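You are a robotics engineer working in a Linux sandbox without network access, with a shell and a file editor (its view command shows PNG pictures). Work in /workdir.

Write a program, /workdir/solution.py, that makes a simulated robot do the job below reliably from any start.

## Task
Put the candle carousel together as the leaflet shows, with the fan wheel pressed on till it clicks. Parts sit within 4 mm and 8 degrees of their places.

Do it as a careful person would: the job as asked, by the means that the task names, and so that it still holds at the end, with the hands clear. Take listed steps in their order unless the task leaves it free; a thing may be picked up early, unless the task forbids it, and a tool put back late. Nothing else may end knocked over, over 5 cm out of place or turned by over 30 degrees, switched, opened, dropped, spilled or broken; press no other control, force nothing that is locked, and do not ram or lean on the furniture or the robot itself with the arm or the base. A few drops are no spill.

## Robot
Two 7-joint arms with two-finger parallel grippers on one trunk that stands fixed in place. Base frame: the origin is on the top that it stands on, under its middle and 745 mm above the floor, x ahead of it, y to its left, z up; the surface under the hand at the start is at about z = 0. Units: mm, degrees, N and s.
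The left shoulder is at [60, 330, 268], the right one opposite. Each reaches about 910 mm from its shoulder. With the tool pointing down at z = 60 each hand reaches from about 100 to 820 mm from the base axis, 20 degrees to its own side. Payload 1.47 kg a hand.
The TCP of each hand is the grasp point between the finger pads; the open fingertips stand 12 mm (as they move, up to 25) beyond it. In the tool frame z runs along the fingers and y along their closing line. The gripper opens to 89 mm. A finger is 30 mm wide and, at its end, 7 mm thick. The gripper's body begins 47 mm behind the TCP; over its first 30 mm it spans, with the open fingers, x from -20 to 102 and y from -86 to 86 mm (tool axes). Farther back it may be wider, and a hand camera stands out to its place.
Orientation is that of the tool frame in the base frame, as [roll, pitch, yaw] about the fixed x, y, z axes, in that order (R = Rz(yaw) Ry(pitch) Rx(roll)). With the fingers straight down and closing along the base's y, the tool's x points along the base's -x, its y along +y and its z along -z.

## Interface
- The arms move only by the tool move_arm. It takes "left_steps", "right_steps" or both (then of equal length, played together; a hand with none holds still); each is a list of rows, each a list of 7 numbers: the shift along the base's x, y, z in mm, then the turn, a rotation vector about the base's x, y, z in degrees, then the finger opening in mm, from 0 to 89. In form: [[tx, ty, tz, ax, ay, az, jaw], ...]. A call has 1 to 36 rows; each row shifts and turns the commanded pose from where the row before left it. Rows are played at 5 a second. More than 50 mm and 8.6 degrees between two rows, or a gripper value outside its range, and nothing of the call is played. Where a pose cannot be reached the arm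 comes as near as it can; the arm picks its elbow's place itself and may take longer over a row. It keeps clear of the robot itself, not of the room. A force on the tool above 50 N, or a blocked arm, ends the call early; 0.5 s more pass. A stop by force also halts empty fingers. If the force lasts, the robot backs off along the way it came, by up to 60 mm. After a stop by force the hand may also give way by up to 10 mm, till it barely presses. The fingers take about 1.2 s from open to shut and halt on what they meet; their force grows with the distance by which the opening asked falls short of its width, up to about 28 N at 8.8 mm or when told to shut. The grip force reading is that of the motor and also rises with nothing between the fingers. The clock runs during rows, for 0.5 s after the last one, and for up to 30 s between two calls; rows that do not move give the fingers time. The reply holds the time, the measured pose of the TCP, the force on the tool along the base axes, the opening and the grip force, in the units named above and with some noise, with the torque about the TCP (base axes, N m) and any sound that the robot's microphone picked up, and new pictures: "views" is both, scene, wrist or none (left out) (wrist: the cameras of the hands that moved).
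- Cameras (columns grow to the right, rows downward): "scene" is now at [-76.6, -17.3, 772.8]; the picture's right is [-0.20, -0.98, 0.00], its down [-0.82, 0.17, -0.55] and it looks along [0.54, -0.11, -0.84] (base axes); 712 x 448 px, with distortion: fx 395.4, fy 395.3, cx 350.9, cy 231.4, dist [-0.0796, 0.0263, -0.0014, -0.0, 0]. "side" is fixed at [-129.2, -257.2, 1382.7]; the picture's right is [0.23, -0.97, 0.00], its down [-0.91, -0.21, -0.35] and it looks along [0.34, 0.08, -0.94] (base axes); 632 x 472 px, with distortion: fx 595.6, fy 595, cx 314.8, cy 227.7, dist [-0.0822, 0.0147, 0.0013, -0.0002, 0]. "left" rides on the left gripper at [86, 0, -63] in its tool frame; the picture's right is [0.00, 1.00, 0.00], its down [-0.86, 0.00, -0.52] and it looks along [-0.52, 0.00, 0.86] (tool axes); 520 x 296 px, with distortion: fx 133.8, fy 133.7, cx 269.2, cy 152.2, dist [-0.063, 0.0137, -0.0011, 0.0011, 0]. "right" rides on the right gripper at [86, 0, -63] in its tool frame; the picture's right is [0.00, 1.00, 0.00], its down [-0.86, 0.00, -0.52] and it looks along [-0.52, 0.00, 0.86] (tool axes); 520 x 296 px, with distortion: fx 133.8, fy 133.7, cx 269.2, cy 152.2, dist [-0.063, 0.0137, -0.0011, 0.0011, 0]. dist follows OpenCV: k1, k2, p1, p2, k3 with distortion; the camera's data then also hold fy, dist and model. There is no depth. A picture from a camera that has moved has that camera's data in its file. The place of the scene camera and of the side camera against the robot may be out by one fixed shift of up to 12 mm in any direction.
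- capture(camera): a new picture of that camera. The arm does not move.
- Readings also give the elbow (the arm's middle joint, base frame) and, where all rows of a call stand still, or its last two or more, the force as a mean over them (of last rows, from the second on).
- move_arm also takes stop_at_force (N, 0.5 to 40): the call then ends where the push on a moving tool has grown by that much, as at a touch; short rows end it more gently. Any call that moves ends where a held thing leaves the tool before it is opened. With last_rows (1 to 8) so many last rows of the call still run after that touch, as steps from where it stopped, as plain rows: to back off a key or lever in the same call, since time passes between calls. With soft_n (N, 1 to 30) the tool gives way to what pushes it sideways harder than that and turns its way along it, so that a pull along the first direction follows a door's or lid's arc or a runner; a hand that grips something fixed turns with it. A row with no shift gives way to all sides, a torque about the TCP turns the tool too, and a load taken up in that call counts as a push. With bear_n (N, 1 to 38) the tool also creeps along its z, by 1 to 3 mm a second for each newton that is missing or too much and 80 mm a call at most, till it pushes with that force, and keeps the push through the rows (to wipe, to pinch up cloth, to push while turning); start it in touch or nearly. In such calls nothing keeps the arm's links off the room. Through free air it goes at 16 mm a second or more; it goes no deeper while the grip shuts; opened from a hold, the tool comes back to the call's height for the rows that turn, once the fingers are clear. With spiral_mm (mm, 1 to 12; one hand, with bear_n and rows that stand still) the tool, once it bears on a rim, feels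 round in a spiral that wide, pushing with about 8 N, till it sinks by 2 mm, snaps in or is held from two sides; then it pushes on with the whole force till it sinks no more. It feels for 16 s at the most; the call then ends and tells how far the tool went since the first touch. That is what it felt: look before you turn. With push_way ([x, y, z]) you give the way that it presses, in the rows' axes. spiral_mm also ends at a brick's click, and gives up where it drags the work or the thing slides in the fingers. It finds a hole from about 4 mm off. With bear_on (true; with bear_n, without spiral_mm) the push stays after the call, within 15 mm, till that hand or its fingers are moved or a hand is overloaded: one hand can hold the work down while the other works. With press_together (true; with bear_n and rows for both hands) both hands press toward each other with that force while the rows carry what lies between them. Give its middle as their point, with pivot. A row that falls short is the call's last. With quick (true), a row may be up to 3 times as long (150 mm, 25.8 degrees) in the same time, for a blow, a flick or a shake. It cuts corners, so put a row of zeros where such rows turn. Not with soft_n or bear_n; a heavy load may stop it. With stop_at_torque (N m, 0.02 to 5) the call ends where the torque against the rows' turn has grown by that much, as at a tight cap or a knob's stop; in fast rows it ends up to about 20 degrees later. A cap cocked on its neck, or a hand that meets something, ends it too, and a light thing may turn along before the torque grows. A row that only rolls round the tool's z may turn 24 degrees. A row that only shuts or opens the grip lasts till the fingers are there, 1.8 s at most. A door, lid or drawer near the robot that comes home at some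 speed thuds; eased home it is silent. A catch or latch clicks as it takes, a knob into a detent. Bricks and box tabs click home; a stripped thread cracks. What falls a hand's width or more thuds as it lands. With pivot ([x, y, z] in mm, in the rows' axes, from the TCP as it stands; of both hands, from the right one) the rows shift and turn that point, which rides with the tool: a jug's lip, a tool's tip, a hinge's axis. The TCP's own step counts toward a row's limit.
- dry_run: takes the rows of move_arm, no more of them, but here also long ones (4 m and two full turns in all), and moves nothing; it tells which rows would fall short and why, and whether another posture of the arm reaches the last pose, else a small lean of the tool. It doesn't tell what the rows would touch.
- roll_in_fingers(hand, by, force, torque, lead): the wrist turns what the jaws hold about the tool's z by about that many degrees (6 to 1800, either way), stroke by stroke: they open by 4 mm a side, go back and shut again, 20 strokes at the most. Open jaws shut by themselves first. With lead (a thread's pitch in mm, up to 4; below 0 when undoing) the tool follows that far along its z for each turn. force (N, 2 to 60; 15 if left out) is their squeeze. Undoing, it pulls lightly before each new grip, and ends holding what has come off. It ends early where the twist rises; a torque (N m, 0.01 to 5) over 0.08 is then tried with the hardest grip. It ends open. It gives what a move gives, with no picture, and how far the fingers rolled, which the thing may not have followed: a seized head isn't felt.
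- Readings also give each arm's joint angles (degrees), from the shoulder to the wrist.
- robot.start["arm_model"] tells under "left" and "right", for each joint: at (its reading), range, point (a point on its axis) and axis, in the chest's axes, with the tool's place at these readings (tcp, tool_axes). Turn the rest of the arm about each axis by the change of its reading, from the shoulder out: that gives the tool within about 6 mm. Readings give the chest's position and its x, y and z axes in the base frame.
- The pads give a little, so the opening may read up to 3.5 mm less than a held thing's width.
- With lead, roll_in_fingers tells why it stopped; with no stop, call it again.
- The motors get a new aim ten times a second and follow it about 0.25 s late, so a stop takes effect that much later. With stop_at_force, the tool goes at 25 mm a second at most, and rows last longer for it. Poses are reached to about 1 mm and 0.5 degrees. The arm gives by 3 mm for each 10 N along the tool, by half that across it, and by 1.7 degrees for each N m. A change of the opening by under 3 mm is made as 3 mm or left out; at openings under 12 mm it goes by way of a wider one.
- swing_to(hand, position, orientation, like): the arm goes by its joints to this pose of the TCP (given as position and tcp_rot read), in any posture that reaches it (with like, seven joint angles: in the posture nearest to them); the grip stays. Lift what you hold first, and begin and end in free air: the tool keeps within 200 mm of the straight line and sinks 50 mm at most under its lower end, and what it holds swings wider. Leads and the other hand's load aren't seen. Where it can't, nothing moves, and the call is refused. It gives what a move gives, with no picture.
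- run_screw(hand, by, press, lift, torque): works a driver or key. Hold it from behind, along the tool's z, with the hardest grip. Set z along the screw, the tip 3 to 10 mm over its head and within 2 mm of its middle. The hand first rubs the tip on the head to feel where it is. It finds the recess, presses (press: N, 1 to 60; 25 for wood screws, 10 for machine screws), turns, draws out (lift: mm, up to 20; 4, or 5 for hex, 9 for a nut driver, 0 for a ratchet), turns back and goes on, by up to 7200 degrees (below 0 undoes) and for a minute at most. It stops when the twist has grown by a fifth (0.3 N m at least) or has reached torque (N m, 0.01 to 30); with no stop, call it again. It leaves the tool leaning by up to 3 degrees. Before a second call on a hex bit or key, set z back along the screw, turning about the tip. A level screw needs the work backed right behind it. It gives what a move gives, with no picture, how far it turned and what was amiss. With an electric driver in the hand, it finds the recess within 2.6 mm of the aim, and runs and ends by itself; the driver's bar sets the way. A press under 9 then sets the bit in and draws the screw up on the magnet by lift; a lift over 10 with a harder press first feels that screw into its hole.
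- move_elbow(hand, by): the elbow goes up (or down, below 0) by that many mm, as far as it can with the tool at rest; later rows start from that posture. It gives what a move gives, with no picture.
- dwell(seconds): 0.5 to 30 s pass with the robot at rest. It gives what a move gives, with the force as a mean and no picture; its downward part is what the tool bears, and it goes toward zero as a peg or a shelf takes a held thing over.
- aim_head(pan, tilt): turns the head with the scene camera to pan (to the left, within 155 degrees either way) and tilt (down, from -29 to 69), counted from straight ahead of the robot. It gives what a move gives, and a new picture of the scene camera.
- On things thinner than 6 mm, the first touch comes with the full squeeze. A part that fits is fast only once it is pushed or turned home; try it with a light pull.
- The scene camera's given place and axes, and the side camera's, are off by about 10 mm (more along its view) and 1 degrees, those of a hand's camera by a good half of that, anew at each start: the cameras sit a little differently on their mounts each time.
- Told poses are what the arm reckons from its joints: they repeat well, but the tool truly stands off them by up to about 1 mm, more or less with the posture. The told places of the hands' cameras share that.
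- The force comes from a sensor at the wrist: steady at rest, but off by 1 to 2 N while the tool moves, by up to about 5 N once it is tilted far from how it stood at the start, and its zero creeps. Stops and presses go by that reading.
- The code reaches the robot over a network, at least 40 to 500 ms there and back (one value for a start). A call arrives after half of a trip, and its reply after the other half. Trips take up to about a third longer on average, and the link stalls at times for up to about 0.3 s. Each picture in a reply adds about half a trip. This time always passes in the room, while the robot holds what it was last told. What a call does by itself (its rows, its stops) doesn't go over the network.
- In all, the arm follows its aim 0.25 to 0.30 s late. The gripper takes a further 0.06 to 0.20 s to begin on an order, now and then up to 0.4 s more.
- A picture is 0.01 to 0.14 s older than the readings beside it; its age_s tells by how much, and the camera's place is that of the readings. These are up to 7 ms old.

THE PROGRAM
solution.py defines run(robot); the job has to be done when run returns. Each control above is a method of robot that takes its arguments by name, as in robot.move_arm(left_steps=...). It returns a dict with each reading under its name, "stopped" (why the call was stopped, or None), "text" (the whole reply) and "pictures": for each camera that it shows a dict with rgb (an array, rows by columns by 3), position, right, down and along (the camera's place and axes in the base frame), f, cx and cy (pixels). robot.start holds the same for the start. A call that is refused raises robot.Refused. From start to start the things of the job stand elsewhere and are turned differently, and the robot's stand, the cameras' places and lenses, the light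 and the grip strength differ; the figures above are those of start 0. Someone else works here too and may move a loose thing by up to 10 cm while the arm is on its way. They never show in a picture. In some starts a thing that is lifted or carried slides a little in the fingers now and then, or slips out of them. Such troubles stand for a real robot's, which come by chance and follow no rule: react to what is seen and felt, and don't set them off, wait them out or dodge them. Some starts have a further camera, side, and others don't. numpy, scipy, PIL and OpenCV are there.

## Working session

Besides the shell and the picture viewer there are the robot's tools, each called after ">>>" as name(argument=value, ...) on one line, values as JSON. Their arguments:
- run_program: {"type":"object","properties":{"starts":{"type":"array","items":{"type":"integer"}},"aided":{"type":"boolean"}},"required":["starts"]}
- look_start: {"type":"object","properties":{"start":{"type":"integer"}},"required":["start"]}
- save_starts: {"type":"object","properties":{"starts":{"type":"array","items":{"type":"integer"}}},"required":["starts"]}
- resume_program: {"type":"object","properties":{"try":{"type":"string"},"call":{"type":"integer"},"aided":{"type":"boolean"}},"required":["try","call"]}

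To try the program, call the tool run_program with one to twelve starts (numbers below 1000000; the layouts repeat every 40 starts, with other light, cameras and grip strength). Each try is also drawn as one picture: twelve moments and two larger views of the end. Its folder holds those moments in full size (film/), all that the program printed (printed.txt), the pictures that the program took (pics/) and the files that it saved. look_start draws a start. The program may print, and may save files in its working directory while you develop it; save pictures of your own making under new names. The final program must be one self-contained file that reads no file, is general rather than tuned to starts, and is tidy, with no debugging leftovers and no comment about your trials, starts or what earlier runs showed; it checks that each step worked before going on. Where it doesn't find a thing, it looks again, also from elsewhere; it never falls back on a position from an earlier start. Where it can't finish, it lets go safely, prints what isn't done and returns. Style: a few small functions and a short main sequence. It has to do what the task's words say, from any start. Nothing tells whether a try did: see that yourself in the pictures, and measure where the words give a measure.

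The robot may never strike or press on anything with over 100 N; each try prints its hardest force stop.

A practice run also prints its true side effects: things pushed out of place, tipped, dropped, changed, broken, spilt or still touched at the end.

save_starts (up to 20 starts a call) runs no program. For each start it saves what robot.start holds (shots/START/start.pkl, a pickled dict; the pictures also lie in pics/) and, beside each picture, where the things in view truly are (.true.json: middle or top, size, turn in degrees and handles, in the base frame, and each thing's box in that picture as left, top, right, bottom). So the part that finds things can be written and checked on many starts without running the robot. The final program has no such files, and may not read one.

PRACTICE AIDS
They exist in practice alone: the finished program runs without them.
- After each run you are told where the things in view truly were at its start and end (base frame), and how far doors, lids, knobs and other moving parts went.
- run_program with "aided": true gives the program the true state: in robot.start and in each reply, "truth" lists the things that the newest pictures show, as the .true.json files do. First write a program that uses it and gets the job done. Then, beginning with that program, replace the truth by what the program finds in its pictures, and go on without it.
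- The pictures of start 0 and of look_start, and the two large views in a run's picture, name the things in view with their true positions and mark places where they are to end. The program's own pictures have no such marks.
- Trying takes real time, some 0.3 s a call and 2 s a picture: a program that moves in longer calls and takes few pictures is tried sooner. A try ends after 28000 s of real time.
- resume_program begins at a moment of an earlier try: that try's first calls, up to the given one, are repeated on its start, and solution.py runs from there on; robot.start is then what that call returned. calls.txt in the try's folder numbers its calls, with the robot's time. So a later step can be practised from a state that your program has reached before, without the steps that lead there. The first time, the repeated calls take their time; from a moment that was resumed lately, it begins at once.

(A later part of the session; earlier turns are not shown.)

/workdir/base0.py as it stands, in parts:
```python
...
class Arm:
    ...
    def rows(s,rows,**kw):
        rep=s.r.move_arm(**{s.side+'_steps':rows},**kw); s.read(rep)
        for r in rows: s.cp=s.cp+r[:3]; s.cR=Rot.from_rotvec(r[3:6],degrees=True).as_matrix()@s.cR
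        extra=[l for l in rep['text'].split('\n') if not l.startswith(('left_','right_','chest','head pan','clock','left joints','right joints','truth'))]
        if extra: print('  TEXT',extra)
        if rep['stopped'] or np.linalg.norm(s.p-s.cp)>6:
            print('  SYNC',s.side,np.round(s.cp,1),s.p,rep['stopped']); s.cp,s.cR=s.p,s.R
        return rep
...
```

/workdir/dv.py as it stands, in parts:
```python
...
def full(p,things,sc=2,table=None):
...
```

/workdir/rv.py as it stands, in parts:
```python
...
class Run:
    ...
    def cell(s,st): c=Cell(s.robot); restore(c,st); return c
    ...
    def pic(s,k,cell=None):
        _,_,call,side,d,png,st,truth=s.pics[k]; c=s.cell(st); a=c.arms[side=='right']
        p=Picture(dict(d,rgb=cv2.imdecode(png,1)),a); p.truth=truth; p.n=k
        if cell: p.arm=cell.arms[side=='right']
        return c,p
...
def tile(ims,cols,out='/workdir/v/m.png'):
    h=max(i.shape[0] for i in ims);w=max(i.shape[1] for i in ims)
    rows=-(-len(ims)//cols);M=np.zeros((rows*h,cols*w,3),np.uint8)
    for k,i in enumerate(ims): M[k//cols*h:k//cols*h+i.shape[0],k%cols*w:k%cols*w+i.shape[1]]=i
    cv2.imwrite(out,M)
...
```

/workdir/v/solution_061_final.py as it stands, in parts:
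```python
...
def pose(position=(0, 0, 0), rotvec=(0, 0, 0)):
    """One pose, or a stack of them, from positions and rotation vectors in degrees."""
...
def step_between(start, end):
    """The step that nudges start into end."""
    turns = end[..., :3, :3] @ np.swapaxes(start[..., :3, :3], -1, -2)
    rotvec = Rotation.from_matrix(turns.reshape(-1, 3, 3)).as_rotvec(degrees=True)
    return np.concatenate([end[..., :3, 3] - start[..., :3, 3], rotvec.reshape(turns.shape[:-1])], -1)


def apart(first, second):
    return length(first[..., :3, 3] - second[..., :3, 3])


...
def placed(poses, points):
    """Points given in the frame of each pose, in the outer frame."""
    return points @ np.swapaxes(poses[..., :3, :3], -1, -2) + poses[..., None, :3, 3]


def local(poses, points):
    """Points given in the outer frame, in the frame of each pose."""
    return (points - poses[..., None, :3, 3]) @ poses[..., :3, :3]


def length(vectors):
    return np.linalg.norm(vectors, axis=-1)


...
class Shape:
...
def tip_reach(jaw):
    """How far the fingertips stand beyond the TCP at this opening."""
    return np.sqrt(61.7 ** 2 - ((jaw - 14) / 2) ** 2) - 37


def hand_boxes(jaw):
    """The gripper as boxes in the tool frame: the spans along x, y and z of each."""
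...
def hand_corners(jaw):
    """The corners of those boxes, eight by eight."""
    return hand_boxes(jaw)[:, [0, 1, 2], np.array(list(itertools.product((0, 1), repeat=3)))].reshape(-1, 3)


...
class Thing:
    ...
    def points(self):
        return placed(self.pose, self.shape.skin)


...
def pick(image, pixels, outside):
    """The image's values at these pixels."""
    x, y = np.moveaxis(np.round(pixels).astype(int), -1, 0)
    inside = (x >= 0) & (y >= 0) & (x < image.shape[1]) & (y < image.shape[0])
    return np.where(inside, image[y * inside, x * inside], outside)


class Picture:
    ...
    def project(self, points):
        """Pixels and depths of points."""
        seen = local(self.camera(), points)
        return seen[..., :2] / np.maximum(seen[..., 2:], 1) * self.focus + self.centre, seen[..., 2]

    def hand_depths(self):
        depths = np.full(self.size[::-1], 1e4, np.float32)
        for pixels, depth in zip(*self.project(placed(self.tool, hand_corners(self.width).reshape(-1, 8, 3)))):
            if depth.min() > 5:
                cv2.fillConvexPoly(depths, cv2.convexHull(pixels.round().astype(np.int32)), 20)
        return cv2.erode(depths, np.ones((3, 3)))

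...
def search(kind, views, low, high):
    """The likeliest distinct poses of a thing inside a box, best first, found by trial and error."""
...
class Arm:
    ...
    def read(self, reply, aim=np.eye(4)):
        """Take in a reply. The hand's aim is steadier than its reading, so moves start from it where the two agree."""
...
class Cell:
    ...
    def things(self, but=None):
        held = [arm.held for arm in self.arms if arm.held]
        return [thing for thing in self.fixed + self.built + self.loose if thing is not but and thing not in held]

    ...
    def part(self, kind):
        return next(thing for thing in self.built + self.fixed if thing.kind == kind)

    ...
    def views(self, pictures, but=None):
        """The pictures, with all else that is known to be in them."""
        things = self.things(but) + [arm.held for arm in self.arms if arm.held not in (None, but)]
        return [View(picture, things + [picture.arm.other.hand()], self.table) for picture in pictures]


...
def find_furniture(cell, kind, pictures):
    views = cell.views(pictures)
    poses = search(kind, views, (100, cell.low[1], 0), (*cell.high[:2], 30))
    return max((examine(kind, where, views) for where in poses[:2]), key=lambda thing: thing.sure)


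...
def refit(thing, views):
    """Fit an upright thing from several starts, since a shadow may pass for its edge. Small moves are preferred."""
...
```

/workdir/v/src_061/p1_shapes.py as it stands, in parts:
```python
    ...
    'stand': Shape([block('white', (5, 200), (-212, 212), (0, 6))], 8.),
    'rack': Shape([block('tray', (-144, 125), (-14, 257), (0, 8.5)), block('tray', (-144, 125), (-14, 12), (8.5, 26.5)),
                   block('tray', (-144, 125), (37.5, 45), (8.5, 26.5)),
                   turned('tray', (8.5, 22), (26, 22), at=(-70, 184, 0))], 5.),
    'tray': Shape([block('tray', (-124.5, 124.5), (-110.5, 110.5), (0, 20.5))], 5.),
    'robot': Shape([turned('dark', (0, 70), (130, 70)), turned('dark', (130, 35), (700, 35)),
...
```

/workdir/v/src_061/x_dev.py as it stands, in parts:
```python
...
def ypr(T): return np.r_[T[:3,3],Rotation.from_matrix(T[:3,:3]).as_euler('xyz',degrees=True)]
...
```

View /workdir/v/m.png

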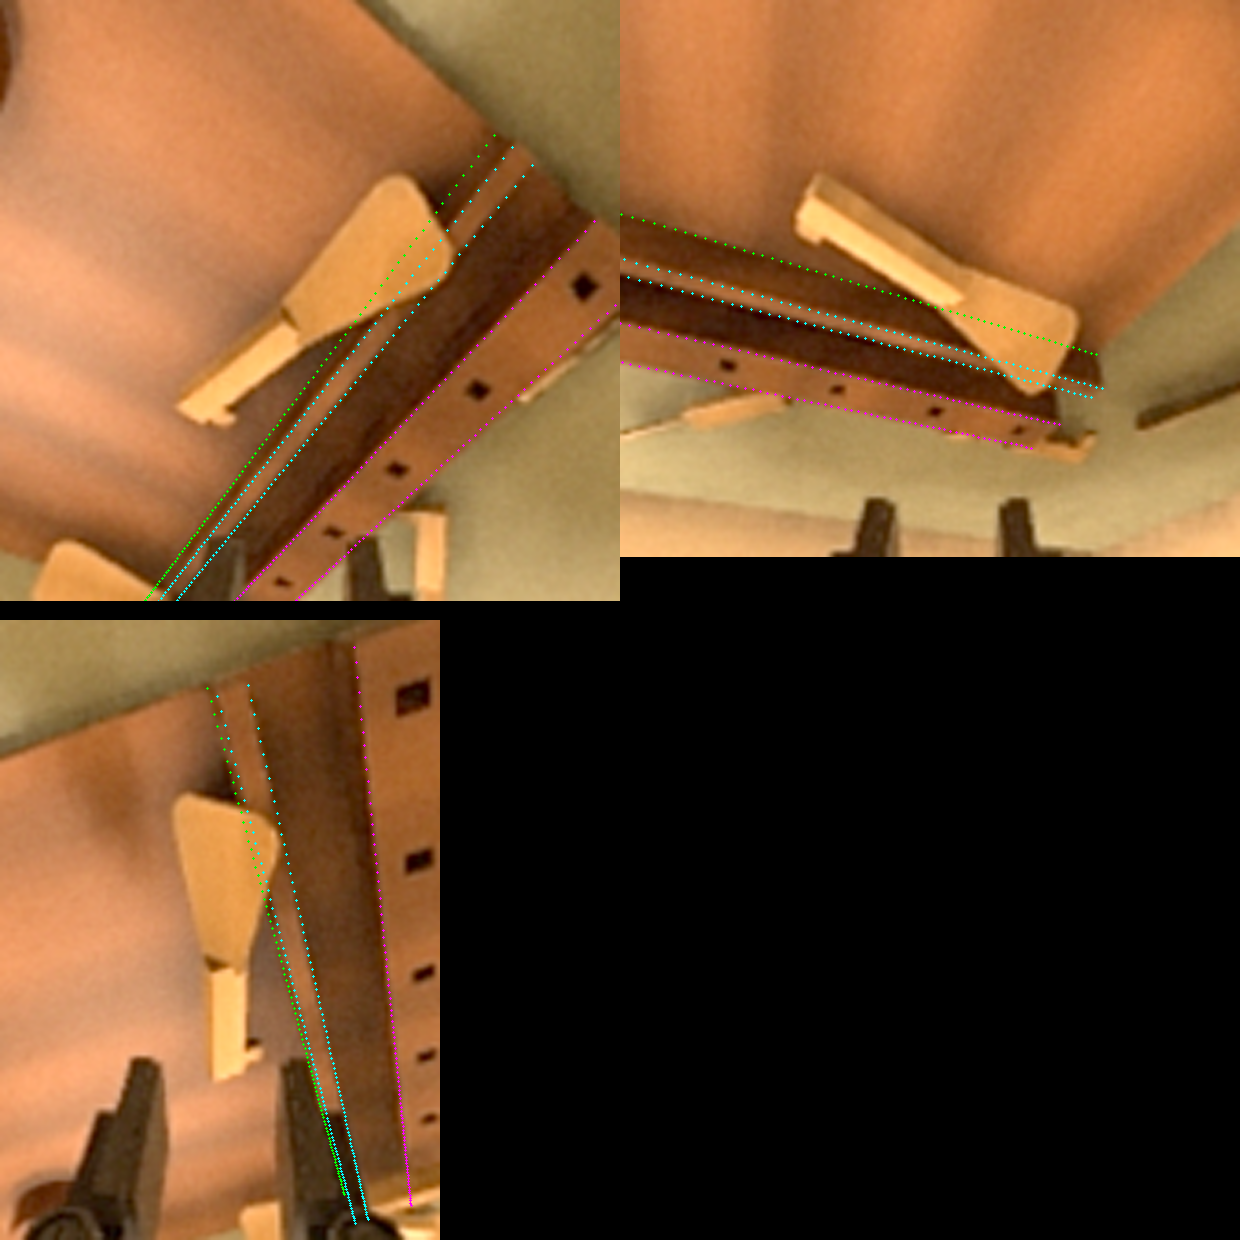

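```bash
cd /workdir; cat > a81.py <<'E'
from rv import *
import glob,re,sys
def T(x):
    t=pose(x[1]); t[:3,:3]=Rotation.from_euler('xyz',x[2],degrees=True).as_matrix(); return t
for d in sorted(glob.glob('runs/0[3-6]*/trace.txt')):
    tx=open(d).read()
    if 'fingers missed' not in tx and ' push ' not in tx: continue
    name=d.split('/')[1]
    try: r=Run(name)
    except Exception as e: continue
    if not r.calls: continue
    for i,x in enumerate(r.calls):
        k=x[3]
        if x[2]=='move_arm' and x[5] and k.get('stop_at_force') in (4,5,6):
            side='left' if 'left_steps' in k else 'right'; rows=np.array(k[side+'_steps']); jaw=rows[0,6]
            if jaw in(0,89): continue
            st=[s for s in r.states if s[2]<x[1]]
            if not st: continue
            c=r.cell(st[-1][4])
            if st[-1][1]!='pick_up': continue
            t=T(x[4][side=='right']); t0=T(r.calls[i-1][4][side=='right'])
            short=length(rows[:,:3].sum(0))-apart(t,t0)
            out=[]
            for th in c.things():
                P=th.points() if th.kind not in('rack','tray','base') else placed(th.pose,Shape.__call__(th) if 0 else th.shape.skin)
                if length(P-t[:3,3]).min()>200: continue
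                q=local(t,P); B=hand_boxes(jaw)
                g=length(np.maximum(abs(q[:,None]-B.mean(2))-np.ptp(B,axis=2)/2,0))
                a,b=np.unravel_index(g.argmin(),g.shape)
                if g.min()<8: out.append('%s gap %.1f box %d at x%.0f y%.1f z%.1f'%(th.kind,g.min(),b,q[a,0],abs(q[a,1])-jaw/2,q[a,2]-tip_reach(jaw)))
            print(name,x[1],'F',k['stop_at_force'],'jaw %.0f short %.1f'%(jaw,short),'low %.1f'%placed(t,hand_corners(jaw))[:,2].min(),' | '.join(out))
E
OMP_NUM_THREADS=1 python3 a81.py 2>&1 | cut -c1-220
```

```text
044_start235 523 F 5 jaw 30 short 20.3 low 20.0 tray gap 4.5 box 4 at x20 y6.0 z-3.1
044_start235 533 F 4 jaw 50 short 9.8 low 19.7 tray gap 2.9 box 4 at x-13 y-0.6 z2.8 | wheel gap 3.4 box 9 at x34 y33.3 z-172.6 | finial gap 7.8 box 4 at x22 y10.1 z3.4
044_start235 551 F 5 jaw 30 short 19.4 low 20.2 tray gap 4.0 box 4 at x20 y5.2 z-1.1
045_start243 532 F 6 jaw 50 short 145.8 low 11.1 rack gap 5.4 box 5 at x14 y17.4 z-21.4 | vane gap 0.0 box 5 at x-5 y11.5 z-15.9
045_start250 654 F 6 jaw 50 short 151.3 low 7.4 rack gap 2.7 box 1 at x-14 y14.7 z-9.5 | vane gap 0.0 box 0 at x5 y4.3 z-0.1
045_start250 768 F 6 jaw 50 short 141.8 low 17.1 rack gap 4.0 box 1 at x-14 y16.0 z-14.5 | vane gap 0.0 box 0 at x1 y5.5 z-1.8
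046_start260 795 F 5 jaw 16 short 8.5 low 25.5 leaflet gap 1.6 box 5 at x8 y13.6 z-12.7 | vane gap 0.4 box 4 at x-3 y-0.4 z-6.6
053_start264 435 F 6 jaw 50 short 20.5 low 32.6 candle gap 0.0 box 5 at x-14 y0.6 z-9.4
055_start275 539 F 5 jaw 30 short 19.8 low 19.6 tray gap 7.1 box 4 at x23 y4.5 z-3.9
055_start275 550 F 6 jaw 50 short 78.5 low 5.1 base gap 4.7 box 1 at x-20 y13.8 z-8.3 | crown gap 2.3 box 10 at x-60 y-2.4 z-103.5 | finial gap 0.0 box 1 at x15 y10.2 z-10.5
056_start275 526 F 5 jaw 30 short 18.6 low 20.2 tray gap 2.8 box 4 at x18 y4.9 z-0.3 | crown gap 6.2 box 10 at x-64 y-13.2 z-95.9
056_start283 501 F 6 jaw 50 short 89.5 low 3.0 vane gap 0.0 box 5 at x14 y11.9 z-18.4
062_start358 515 F 5 jaw 28 short 6.9 low 19.2 rack gap 0.9 box 0 at x12 y7.3 z0.2 | vane gap 6.0 box 0 at x16 y-6.0 z-0.8
062_start358 522 F 6 jaw 50 short 31.1 low 21.5 rack gap 0.0 box 4 at x11 y6.2 z-2.4 | vane gap 2.2 box 4 at x-17 y-1.7 z-8.6
062_start358 746 F 5 jaw 28 short 6.0 low 16.9 rack gap 3.9 box 0 at x14 y9.7 z2.2 | vane gap 2.0 box 0 at x16 y-2.0 z-3.0
062_start358 842 F 5 jaw 28 short 5.2 low 18.8 rack gap 5.1 box 0 at x18 y10.6 z1.8 | vane gap 2.5 box 0 at x16 y-2.5 z-3.9
062_start358 848 F 4 jaw 50 short 2.6 low 18.8 rack gap 4.7 box 1 at x0 y15.5 z-5.8 | vane gap 3.8 box 0 at x17 y-3.5 z-0.7
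062_start358 860 F 5 jaw 28 short 6.4 low 19.1 rack gap 4.0 box 0 at x17 y9.8 z1.7 | vane gap 3.0 box 0 at x15 y-3.0 z-3.5
062_start358 866 F 4 jaw 50 short 6.2 low 16.3 rack gap 6.5 box 1 at x-6 y17.3 z-5.3 | vane gap 3.9 box 0 at x17 y-3.4 z-1.7
062_start358 878 F 5 jaw 28 short 4.9 low 17.1 rack gap 4.6 box 0 at x17 y10.1 z2.4 | vane gap 2.7 box 0 at x15 y-2.7 z-3.8
062_start358 884 F 4 jaw 50 short 6.6 low 20.7 rack gap 2.7 box 4 at x-14 y8.5 z1.8 | vane gap 5.2 box 4 at x18 y-4.2 z0.8
062_start358 896 F 5 jaw 28 short 5.0 low 16.8 rack gap 4.4 box 0 at x17 y10.2 z1.9 | vane gap 2.8 box 0 at x15 y-2.8 z-4.4
```

```bash
cd /workdir; grep -h "find_furniture tray" runs/06[02]*/trace.txt runs/05[56]*/trace.txt runs/044*/trace.txt| cut -c1-150; grep -H "find_furniture tray" runs/*275/trace.txt runs/*235/trace.txt runs/*315/trace.txt; cat > a82.py <<'E'
from rv import *
ims=[]
for name,call in(('056_start275',526),('062_start315',538),('055_start275',539)):
  r=Run(name)
  for k in [k for k in r.pics if r.pics[k][2]<=call][-3:]:
    c,p=r.pic(k)
    v=min([t for t in c.loose if t.kind=='finial'],key=lambda t:length(t.pose[:2,3]-(372,73)))
    rk=c.part('tray')
    box=p.project(placed(v.pose,v.shape.corners))[0]
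    lo=np.maximum(box.min(0)-45,0).astype(int); hi=np.minimum(box.max(0)+45,p.size).astype(int); sc=420/(hi-lo).max()
    im=p.rgb[lo[1]:hi[1],lo[0]:hi[0],::-1].astype(float); im=(255*(im/np.percentile(im,99.5)).clip(0,1)**.7).astype(np.uint8)
    im=cv2.resize(im,None,fx=sc,fy=sc,interpolation=cv2.INTER_CUBIC)
    for y,z,col in((-110.5,20.5,(255,255,0)),(-110.5,0,(0,255,0))):
        P=placed(rk.pose,np.c_[np.linspace(-124.5,124.5,70),np.full(70,y),np.full(70,z)])
        for uv in p.project(P)[0]: cv2.circle(im,tuple(((uv-lo+.5)*sc-.5).round().astype(int).tolist()),1,col,-1)
    ims.append(im)
tile(ims,3)
E
OMP_NUM_THREADS=1 python3 a82.py
```

```text
  71   75   find_furniture tray -> tray[399.  192.7  -0.   -0.    0.   -1. ] s0.44
  70   68   find_furniture tray -> tray[400.7 194.    0.   -0.    0.   -0.1] s0.41
  69   79   find_furniture tray -> tray[400.  193.    0.   -0.    0.   -1.1] s0.42
  70   73   find_furniture tray -> tray[400.  193.8   0.   -0.    0.   -0.1] s0.44
  69   79   find_furniture tray -> tray[350.8 140.4   0.    0.    0.   -0. ] s0.37
  71   68   find_furniture tray -> tray[400.5 205.9   0.    0.    0.   -1.9] s0.48
  71   70   find_furniture tray -> tray[401.2 194.6  -0.   -0.    0.   -0. ] s0.46
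  70   79   find_furniture tray -> tray[385.6 186.5   0.    0.    0.   -4.2] s0.42
  70   79   find_furniture tray -> tray[400.8 192.8  -0.   -0.    0.   -0.1] s0.32
  70   76   find_furniture tray -> tray[395.8 184.5  -0.   -0.    0.   -3.8] s0.42
  71   82   find_furniture tray -> tray[350.  141.8   0.    0.    0.   -0. ] s0.45
  70   88   find_furniture tray -> tray[350.1 187.8   0.    0.    0.   -0.1] s0.41
  70   75   find_furniture tray -> tray[399.3 193.1  -0.   -0.    0.   -1. ] s0.43
  70   87   find_furniture tray -> tray[381.4 199.   -0.   -0.    0.    2.4] s0.46
  70   92   find_furniture tray -> tray[400.5 193.9  -0.   -0.    0.    0.1] s0.47
  70   84   find_furniture tray -> tray[400.1 193.7  -0.   -0.    0.   -0.1] s0.44
  70   86   find_furniture tray -> tray[399.7 193.   -0.   -0.    0.   -1.1] s0.43
  70   85   find_furniture tray -> tray[399.1 188.1   0.    0.    0.   -0.1] s0.36
  71   90   find_furniture tray -> tray[399.2 194.4  -0.   -0.    0.   -0.1] s0.39
  70   94   find_furniture tray -> tray[350.2 142.3   0.    0.    0.   -0.1] s0.51
  71   92   find_furniture tray -> tray[324.  193.5  -0.   -0.    0.   -1.7] s0.39
  71   84   find_furniture tray -> tray[399.7 193.5   0.   -0.    0.   -0. ] s0.43
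  70   71   find_furniture tray -> tray[400.1 192.3   0.    0.    0.   -0.6] s0.41
  70   85   find_furniture tray -> tray[350.1 142.    0.    0.    0.    0.2] s0.56
  71   76   find_furniture tray -> tray[400.2 193.9  -0.   -0.    0.    0. ] s0.38
  72   81   find_furniture tray -> tray[350.8 142.7   0.    0.    0.    0. ] s0.52
  71   79   find_furniture tray -> tray[334.1 148.7   0.   -0.    0.    0.5] s0.46
  71   73   find_furniture tray -> tray[300.4 194.1   0.   -0.    0.   -0. ] s0.53
runs/055_start275/trace.txt:  70   75   find_furniture tray -> tray[399.3 193.1  -0.   -0.    0.   -1. ] s0.43
runs/056_start275/trace.txt:  70   86   find_furniture tray -> tray[399.7 193.   -0.   -0.    0.   -1.1] s0.43
runs/043_start235/trace.txt:  71   93   find_furniture tray -> tray[400.  192.2  -0.   -0.    0.   -1.1] s0.34
runs/062_start315/trace.txt:  71   75   find_furniture tray -> tray[399.  192.7  -0.   -0.    0.   -1. ] s0.44
```

View /workdir/v/m.png

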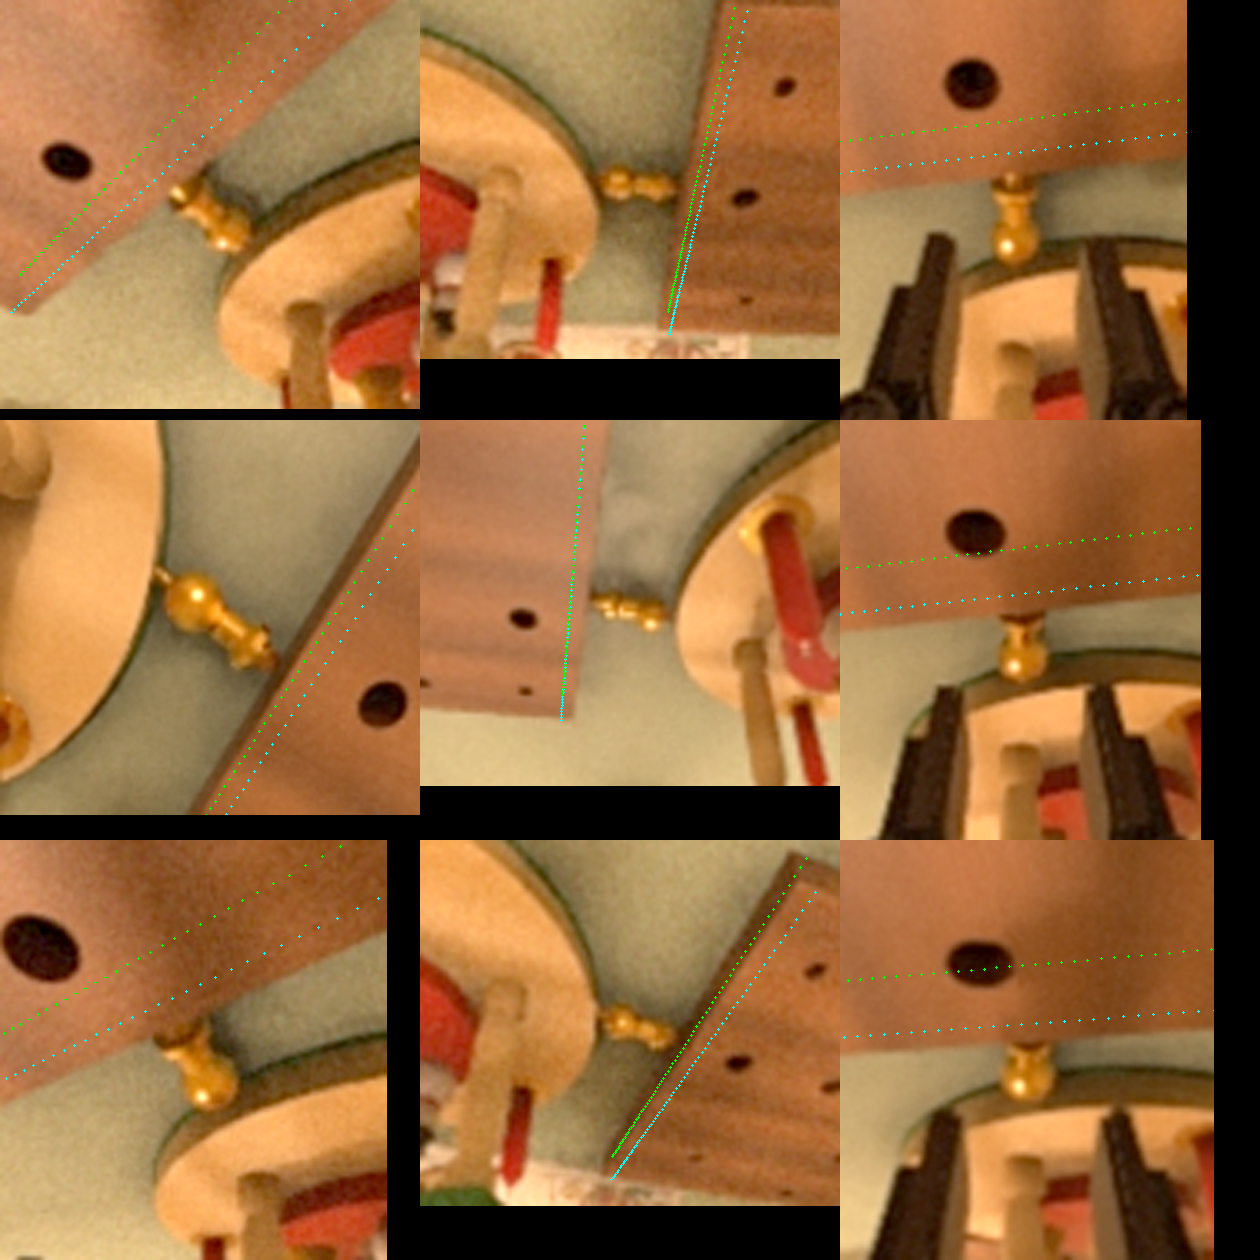

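```bash
cd /workdir; cat > a83.py <<'E'
from rv import *
import sys
ims=[]
for name in sys.argv[2:]:
    r=Run(name); kind=sys.argv[1]
    c=r.cell([s for s in r.states if s[1]=='mount'][0][4]); th=c.part(kind)
    ks=sorted(r.pics); ks=ks[:20]
    xs,ys=(np.arange(150,-150,-.75),np.arange(150,-150,-.75)) if kind=='tray' else (np.arange(150,-170,-.8),np.arange(280,-40,-.8))
    G=np.stack([*np.meshgrid(xs,ys,indexing='ij'),np.full((len(xs),len(ys)),20.5 if kind=='tray' else 8.5)],-1); W=placed(th.pose,G.reshape(-1,3))
    st=[]
    for k in ks:
        _,p=r.pic(k,c); uv,d=p.project(W)
        ok=(d>30)&(d<420)&(pick(p.hand_depths(),uv,0)>1e3)
        im=cv2.remap(p.rgb,*uv.reshape(len(xs),len(ys),2).astype(np.float32).transpose(2,0,1),cv2.INTER_LINEAR).astype(float)
        im[~ok.reshape(len(xs),len(ys))]=np.nan; st.append(im)
    im=np.nan_to_num(np.nanmedian(st,0))[...,::-1]; im=(255*(im/np.percentile(im,99)).clip(0,1)**.8).astype(np.uint8).copy()
    lo,hi=th.shape.corners.min(0),th.shape.corners.max(0)
    f=lambda x,y:(int(round((ys[0]-y)/(ys[0]-ys[1]))),int(round((xs[0]-x)/(xs[0]-xs[1]))))
    for t in np.linspace(0,1,40):
        for x,y in((lo[0],lo[1]+t*(hi[1]-lo[1])),(hi[0],lo[1]+t*(hi[1]-lo[1])),(lo[0]+t*(hi[0]-lo[0]),lo[1]),(lo[0]+t*(hi[0]-lo[0]),hi[1])): cv2.circle(im,f(x,y),0,(255,255,0),-1)
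    cv2.putText(im,name+str(ypr(th.pose)[[0,1,5]]),(3,12),0,.4,(255,255,255)); ims.append(im)
tile(ims,3)
E
OMP_NUM_THREADS=1 python3 a83.py tray 056_start275 062_start315 062_start358 056_start279 056_start280 056_start281 056_start282 056_start283 056_start284 2>&1 | grep -v -i warn
```

```text
(no output)
```

View /workdir/v/m.png

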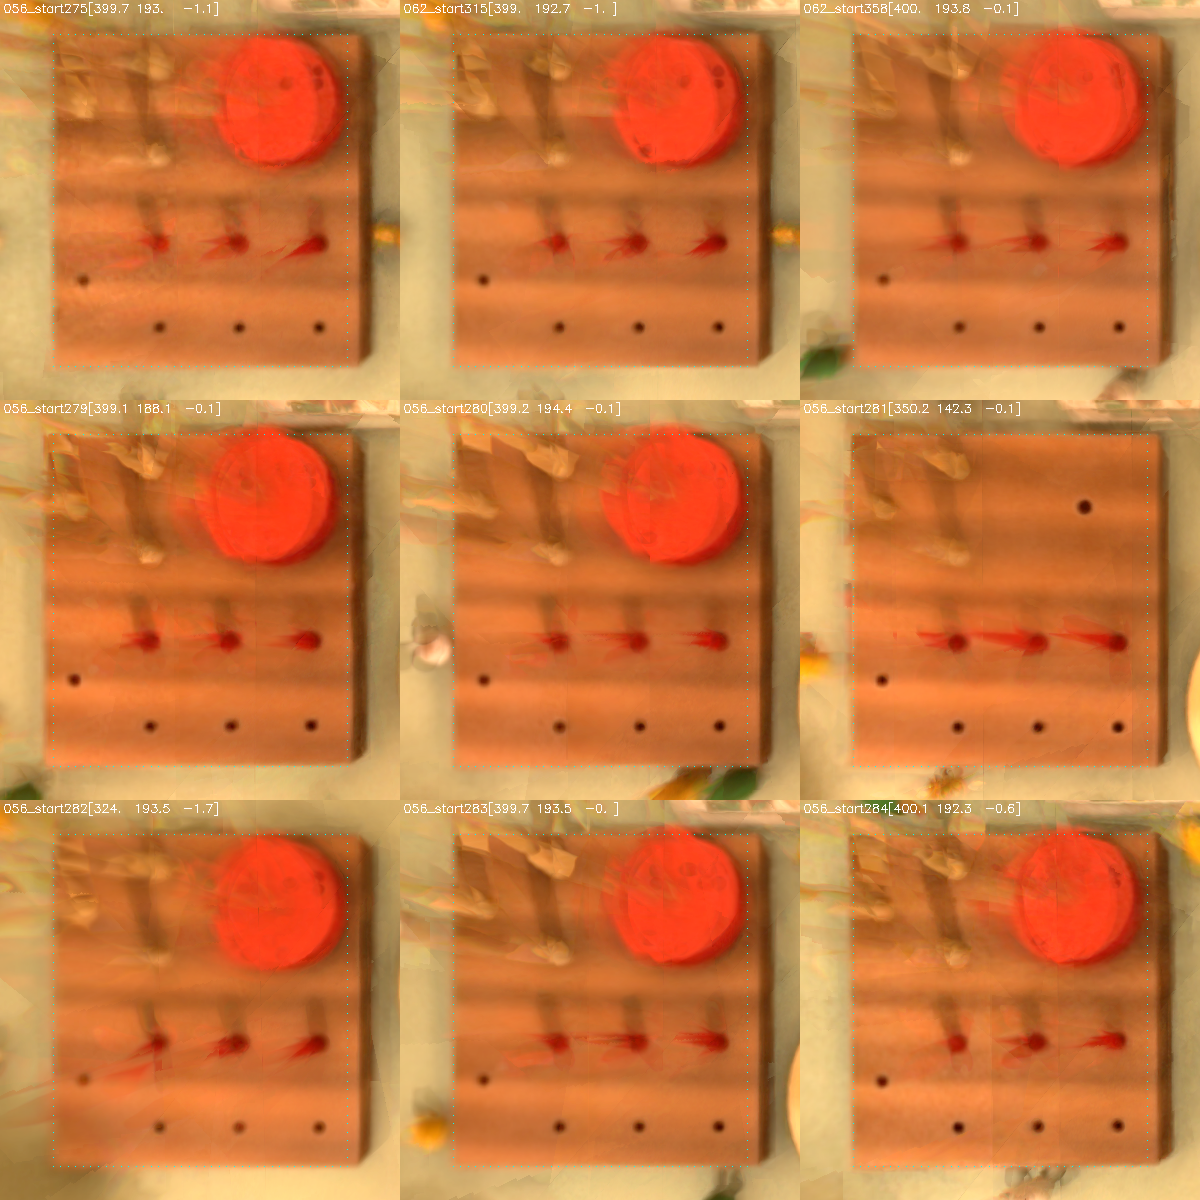

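```bash
cd /workdir; sed -i "s/block('tray', (-124.5, 124.5), (-110.5, 110.5), (0, 20.5))/block('tray', (-125, 125), (-115, 115), (0, 20.5))/" src/p1_shapes.py; ./build.sh; OMP_NUM_THREADS=1 python3 a83.py rack 056_start275 062_start315 062_start358 056_start279 056_start280 056_start281 056_start282 056_start283 056_start284 2>&1 | grep -v -i warn; cat fake.py | head -30
```

```text
2000 solution.py
# offline planning helpers
import pickle,time,sys,os
exec(''.join(open('/workdir/src/'+f).read() for f in sorted(os.listdir('/workdir/src')) if f[0]=='p'))
np.set_printoptions(suppress=True,precision=1,linewidth=170)
def ypr(T): return np.r_[T[:3,3],Rotation.from_matrix(T[:3,:3]).as_euler('xyz',degrees=True)]
def tilt(T): return np.degrees(np.arccos(np.clip(T[2,2],-1,1)))
class Fake:
    class Refused(Exception): pass
    def __init__(s,n): s.start=pickle.load(open(f'/workdir/shots/{n}/start.pkl','rb'))
def fake_cell(n):
    things,table=pickle.load(open(f'/workdir/v/th{n}.pkl','rb')); c=Cell(Fake(n)); things=[Thing(t.kind,t.pose,t.sure) for t in things]
    c.table=table; c.set_walls(*table.max(0)[:2],table[:,1].min())
    c.fixed=[t for t in things if t.kind in('robot','rack','tray','leaflet','stand')]; c.built=[t for t in things if t.kind=='base']; c.loose=[t for t in things if t.kind in KIT]
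    return c
def gdesc(g):
    z=g.tool[:3,2]; tip=placed(g.tool,np.array([[0,0,tip_reach(g.width)]]))[0]
    return 'c%.1f w%.0f tip%s z%s x%s'%(g.cost,g.width,tip.round().astype(int),z.round(1),g.tool[:3,0].round(1))
class Kin(Fake):
    """teleporting robot"""
    def __init__(s,n):
        super().__init__(n); s.st=dict(s.start); s.arms={k:Arm(s,k) for k in('left','right')}; s.calls=0; s.arms['left'].wall=2000; s.arms['right'].wall=-2000
    def put(s,side,q,w=None):
        a=s.arms[side]; T=a.chain(q[None])[0][0]; s.calls+=1
        s.st.update({side+'_position':T[:3,3],side+'_tcp_rot':Rotation.from_matrix(T[:3,:3]).as_euler('xyz',degrees=True),side+'_joint angles':q,'stopped':None})
        if w is not None: s.st[side+'_gripper_width']=w
        a.read(s.st); return dict(s.st)
    def move_arm(s,**k):
        side='left' if 'left_steps' in k else 'right'; a=s.arms[side]; T=a.tool; q=a.joints
        for r in k[side+'_steps']: T=nudged(T,np.array(r[:6])); q=a.follow(T[None],q[None],4)[0][0]
        return s.put(side,q,r[6])
```

View /workdir/v/m.png

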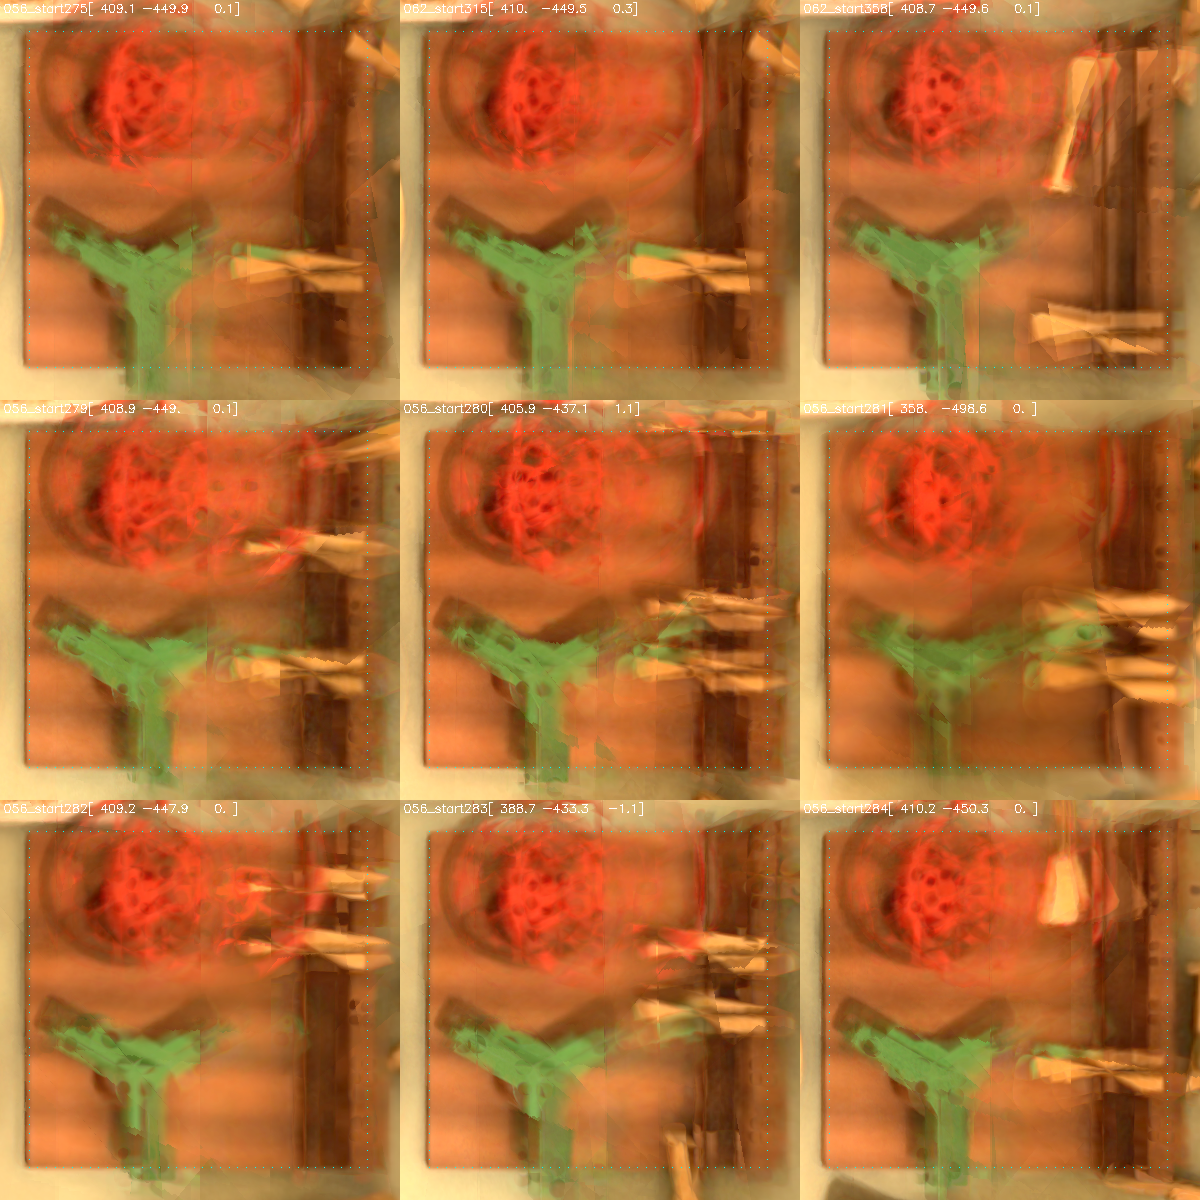

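```bash
cd /workdir; sed -i "s/block('tray', (-144, 125), (-14, 257), (0, 8.5))/block('tray', (-144, 125), (-14, 259), (0, 8.5))/" src/p1_shapes.py; cat > a84.py <<'E'
from rv import *
import sys,re
for name in sys.argv[1:]:
    r=Run(name)
    c=r.cell([s for s in r.states if s[1]=='mount'][0][4]); old=list(c.fixed); loose=c.loose
    c.fixed=c.fixed[:1]; c.loose=[]
    pics=[r.pic(k,c)[1] for k in sorted(r.pics)[:12]]
    new={}
    for kind in('rack','tray'):
        t=find_furniture(c,kind,pics); c.fixed.append(t); new[kind]=t.pose
        print(name,kind,ypr(t.pose)[[0,1,5]],'%.2f'%t.sure,'old',[(ypr(o.pose)[[0,1,5]],round(o.sure,2)) for o in old if o.kind==kind])
    L=open(f'runs/{name}/trace.txt').read().split('\n')
    for i,l in enumerate(L):
        if 'look_closer' in l and 'cpu' not in l and 'picture' in L[i+1] and 'picture' in L[i+2]:
            ks=[int(re.search(r'picture (\d+)',x).group(1)) for x in L[i+1:i+3]]
            c,_=r.pic(ks[1]); ps=[r.pic(k,c)[1] for k in ks]
            kind=l.split('look_closer ')[1].split('[')[0]; xyz=np.array(l.split('[')[1].split(']')[0].split(),float)[:3]
            for f in('rack','tray'):
                th=c.part(f); th.pose=new[f]
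                if length(th.points()-xyz).min()<70:
                    t0=time.time(); w,s=refit(th,c.views(ps,th))
                    print('   ',ks,kind,f,step_between(th.pose,w)[[0,1,5]],'%.2f'%s,'%.1fs'%(time.time()-t0))
E
export OMP_NUM_THREADS=1; (python3 a84.py 062_start358 056_start279 > v/o1.txt 2>&1 &) ; python3 a84.py 056_start275 056_start282 > v/o2.txt 2>&1; sleep 5; cat v/o1.txt v/o2.txt
```

```text
062_start358 rack [ 408.6 -449.6    0.1] 0.40 old [(array([ 408.7, -449.6,    0.1]), np.float64(0.38))]
062_start358 tray [399.9 190.2   0. ] 0.50 old [(array([400. , 193.8,  -0.1]), np.float64(0.44))]
    [21, 22] turntable tray [ 0.3 -0.  -0.2] 0.40 0.1s
    [28, 29] fir tray [0. 0. 0.] 0.00 0.0s
    [35, 36] snowman tray [ 0.3 -0.9 -0.1] 0.28 0.1s
    [49, 50] post tray [-0.3  0.4 -0.2] 0.55 0.1s
    [56, 57] post tray [-10.8  -0.4  -0.2] 0.45 0.1s
    [63, 64] post tray [-0.4 -0.7 -0.1] 0.42 0.1s
    [70, 71] crown rack [ 0.2 -3.1 -0.1] 0.62 0.1s
    [77, 78] candle tray [-0.3  0.6 -0.1] 0.45 0.2s
    [86, 87] candle tray [0. 0. 0.] 0.00 0.0s
    [93, 94] candle tray [ 0.2 -2.2 -0.1] 0.62 0.1s
    [100, 101] wheel rack [-1.8 -2.6 -0. ] 0.61 0.1s
    [108, 109] vane rack [ 0.8  0.2 -0.2] 0.48 0.2s
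    [111, 112] vane rack [3.  7.5 1.1] 0.34 0.1s
    [127, 128] vane rack [-4.6  3.3  0.2] 0.30 0.1s
    [136, 137] vane rack [0.7 6.4 1.2] 0.40 0.1s
    [139, 140] vane rack [1.7 6.5 1.2] 0.43 0.2s
    [148, 149] vane rack [-0.   4.7  1.1] 0.41 0.1s
    [164, 165] vane rack [2.8 6.5 1.1] 0.39 0.2s
    [169, 170] vane rack [1.2 6.6 1.2] 0.45 0.1s
    [172, 173] vane rack [-0.1  4.8  1.1] 0.44 0.1s
    [175, 176] vane rack [-0.1  4.9  1.1] 0.42 0.1s
    [178, 179] vane rack [2.2 4.7 1. ] 0.46 0.1s
    [187, 188] finial tray [-0.5 -0.3 -0.1] 0.42 0.1s
056_start279 rack [ 408.3 -449.8   -0.1] 0.32 old [(array([ 408.9, -449. ,    0.1]), np.float64(0.28))]
056_start279 tray [399.1 191.1   0. ] 0.53 old [(array([399.1, 188.1,  -0.1]), np.float64(0.36))]
    [21, 22] turntable tray [ 1.3  0.2 -0.1] 0.43 0.1s
    [28, 29] fir tray [-1.7  0.3 -0.5] 0.48 0.1s
    [35, 36] snowman tray [-0.1 -1.7 -0.2] 0.46 0.1s
    [42, 43] bell tray [-2.1 -0.9 -0.5] 0.50 0.1s
    [49, 50] post tray [ 0.8  0.5 -0.1] 0.61 0.1s
    [56, 57] post tray [ 1.1  0.6 -0.2] 0.60 0.1s
    [63, 64] post tray [-1.1 -0.1 -0. ] 0.54 0.1s
    [72, 73] crown rack [-0.5 -0.4 -0.2] 0.32 0.1s
    [79, 80] candle tray [ 1.7 -0.2 -0.1] 0.54 0.1s
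    [88, 89] candle tray [ 1.4 -1.9 -0.2] 0.45 0.2s
    [97, 98] candle tray [ 0.6 -1.8 -0.4] 0.61 0.1s
    [104, 105] wheel rack [-0.3 -2.4  0.1] 0.50 0.1s
    [112, 113] vane rack [-0.2  0.3 -0. ] 0.29 0.1s
    [119, 120] vane rack [ 0.3 -0.1 -0.3] 0.37 0.1s
    [126, 127] vane rack [ 0.1 -0.3  0.1] 0.26 0.2s
    [135, 136] vane rack [0.4 0.3 0.3] 0.33 0.2s
    [142, 143] vane rack [ 0.3 -1.3  0.1] 0.33 0.2s
    [151, 152] vane rack [-4.1  0.6  0. ] 0.31 0.1s
    [160, 161] finial tray [ 2.4  6.7 -0.3] 0.43 0.1s
056_start275 rack [ 409.2 -449.5    0.1] 0.34 old [(array([ 409.1, -449.9,    0.1]), np.float64(0.38))]
056_start275 tray [399.5 189.1  -1. ] 0.50 old [(array([399.7, 193. ,  -1.1]), np.float64(0.43))]
    [21, 22] turntable tray [-0.4 -0.2  0. ] 0.40 0.1s
    [28, 29] fir tray [0. 0. 0.] 0.00 0.0s
    [35, 36] snowman tray [-0.3 -1.7  0. ] 0.36 0.1s
    [44, 45] bell tray [-0.4 -1.2  0.3] 0.33 0.1s
    [51, 52] post tray [-0.6 -3.9 -0.1] 0.60 0.1s
    [58, 59] post tray [-8.5 -0.3 -0. ] 0.45 0.1s
    [65, 66] post tray [-0.4 -0.1  0. ] 0.56 0.1s
    [72, 73] crown rack [ 0.1 -2.7 -0.1] 0.58 0.1s
    [79, 80] candle tray [-1.2 -0.3 -0. ] 0.43 0.1s
    [86, 87] candle tray [-0.1  1.9  0.3] 0.48 0.1s
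    [95, 96] candle tray [0. 0. 0.] 0.00 0.0s
    [102, 103] wheel rack [-0.7 -0.6 -0.5] 0.37 0.1s
    [110, 111] finial tray [-1.  -0.2 -0.1] 0.39 0.1s
    [113, 114] finial tray [ 0.4  1.5 -0.2] 0.34 0.1s
    [117, 118] vane rack [-0.   1.2  0. ] 0.32 0.1s
    [124, 125] vane rack [ 0.3 -0.6  0.2] 0.30 0.1s
    [135, 136] vane rack [0.1 1.  0.4] 0.28 0.2s
    [144, 145] vane rack [-0.7  0.7  0.6] 0.26 0.2s
    [151, 152] vane rack [ 0.2 -0.8  0.3] 0.35 0.1s
    [160, 161] vane rack [-1.8  0.2  0.7] 0.23 0.1s
    [169, 170] finial tray [-0.8 -0.1 -0.3] 0.37 0.1s
056_start282 rack [ 409.1 -449.1   -0. ] 0.43 old [(array([ 409.2, -447.9,    0. ]), np.float64(0.33))]
056_start282 tray [323.8 189.1  -1.7] 0.44 old [(array([324. , 193.5,  -1.7]), np.float64(0.39))]
    [21, 22] turntable tray [-0.1  0.9  0.3] 0.37 0.1s
    [28, 29] fir tray [-0.6 -1.1  0.4] 0.28 0.1s
    [44, 45] bell tray [ 2.5 -1.  -0.2] 0.26 0.1s
    [51, 52] post tray [-0.4  0.1 -0. ] 0.44 0.1s
    [58, 59] post tray [-4.6 -0.2 -0.2] 0.40 0.1s
    [65, 66] post tray [ 0.9 -0.1  0. ] 0.37 0.1s
    [72, 73] crown rack [-0.1 -2.6  0. ] 0.59 0.1s
    [79, 80] candle tray [-0.2  6.2  0.1] 0.48 0.1s
    [88, 89] candle tray [ 0.   0.1 -0.1] 0.46 0.1s
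    [95, 96] candle tray [-0.5 -3.6 -0.1] 0.49 0.1s
    [102, 103] wheel rack [ 0.5 -1.2 -0.2] 0.40 0.1s
    [110, 111] vane rack [ 0.4  0.6 -0. ] 0.42 0.2s
    [117, 118] vane rack [-2.5  0.8 -0. ] 0.40 0.2s
    [124, 125] vane rack [ 0.4  0.5 -0. ] 0.28 0.1s
    [133, 134] vane rack [-0.2 -0.4 -0. ] 0.43 0.1s
    [136, 137] vane rack [-0.4 -0.9 -0. ] 0.45 0.1s
    [145, 146] vane rack [-0.3 -1.  -0. ] 0.37 0.1s
    [154, 155] vane rack [-1. -3.  0.] 0.46 0.1s
    [165, 166] finial tray [ 1.7 -0.2  0.4] 0.30 0.1s
```

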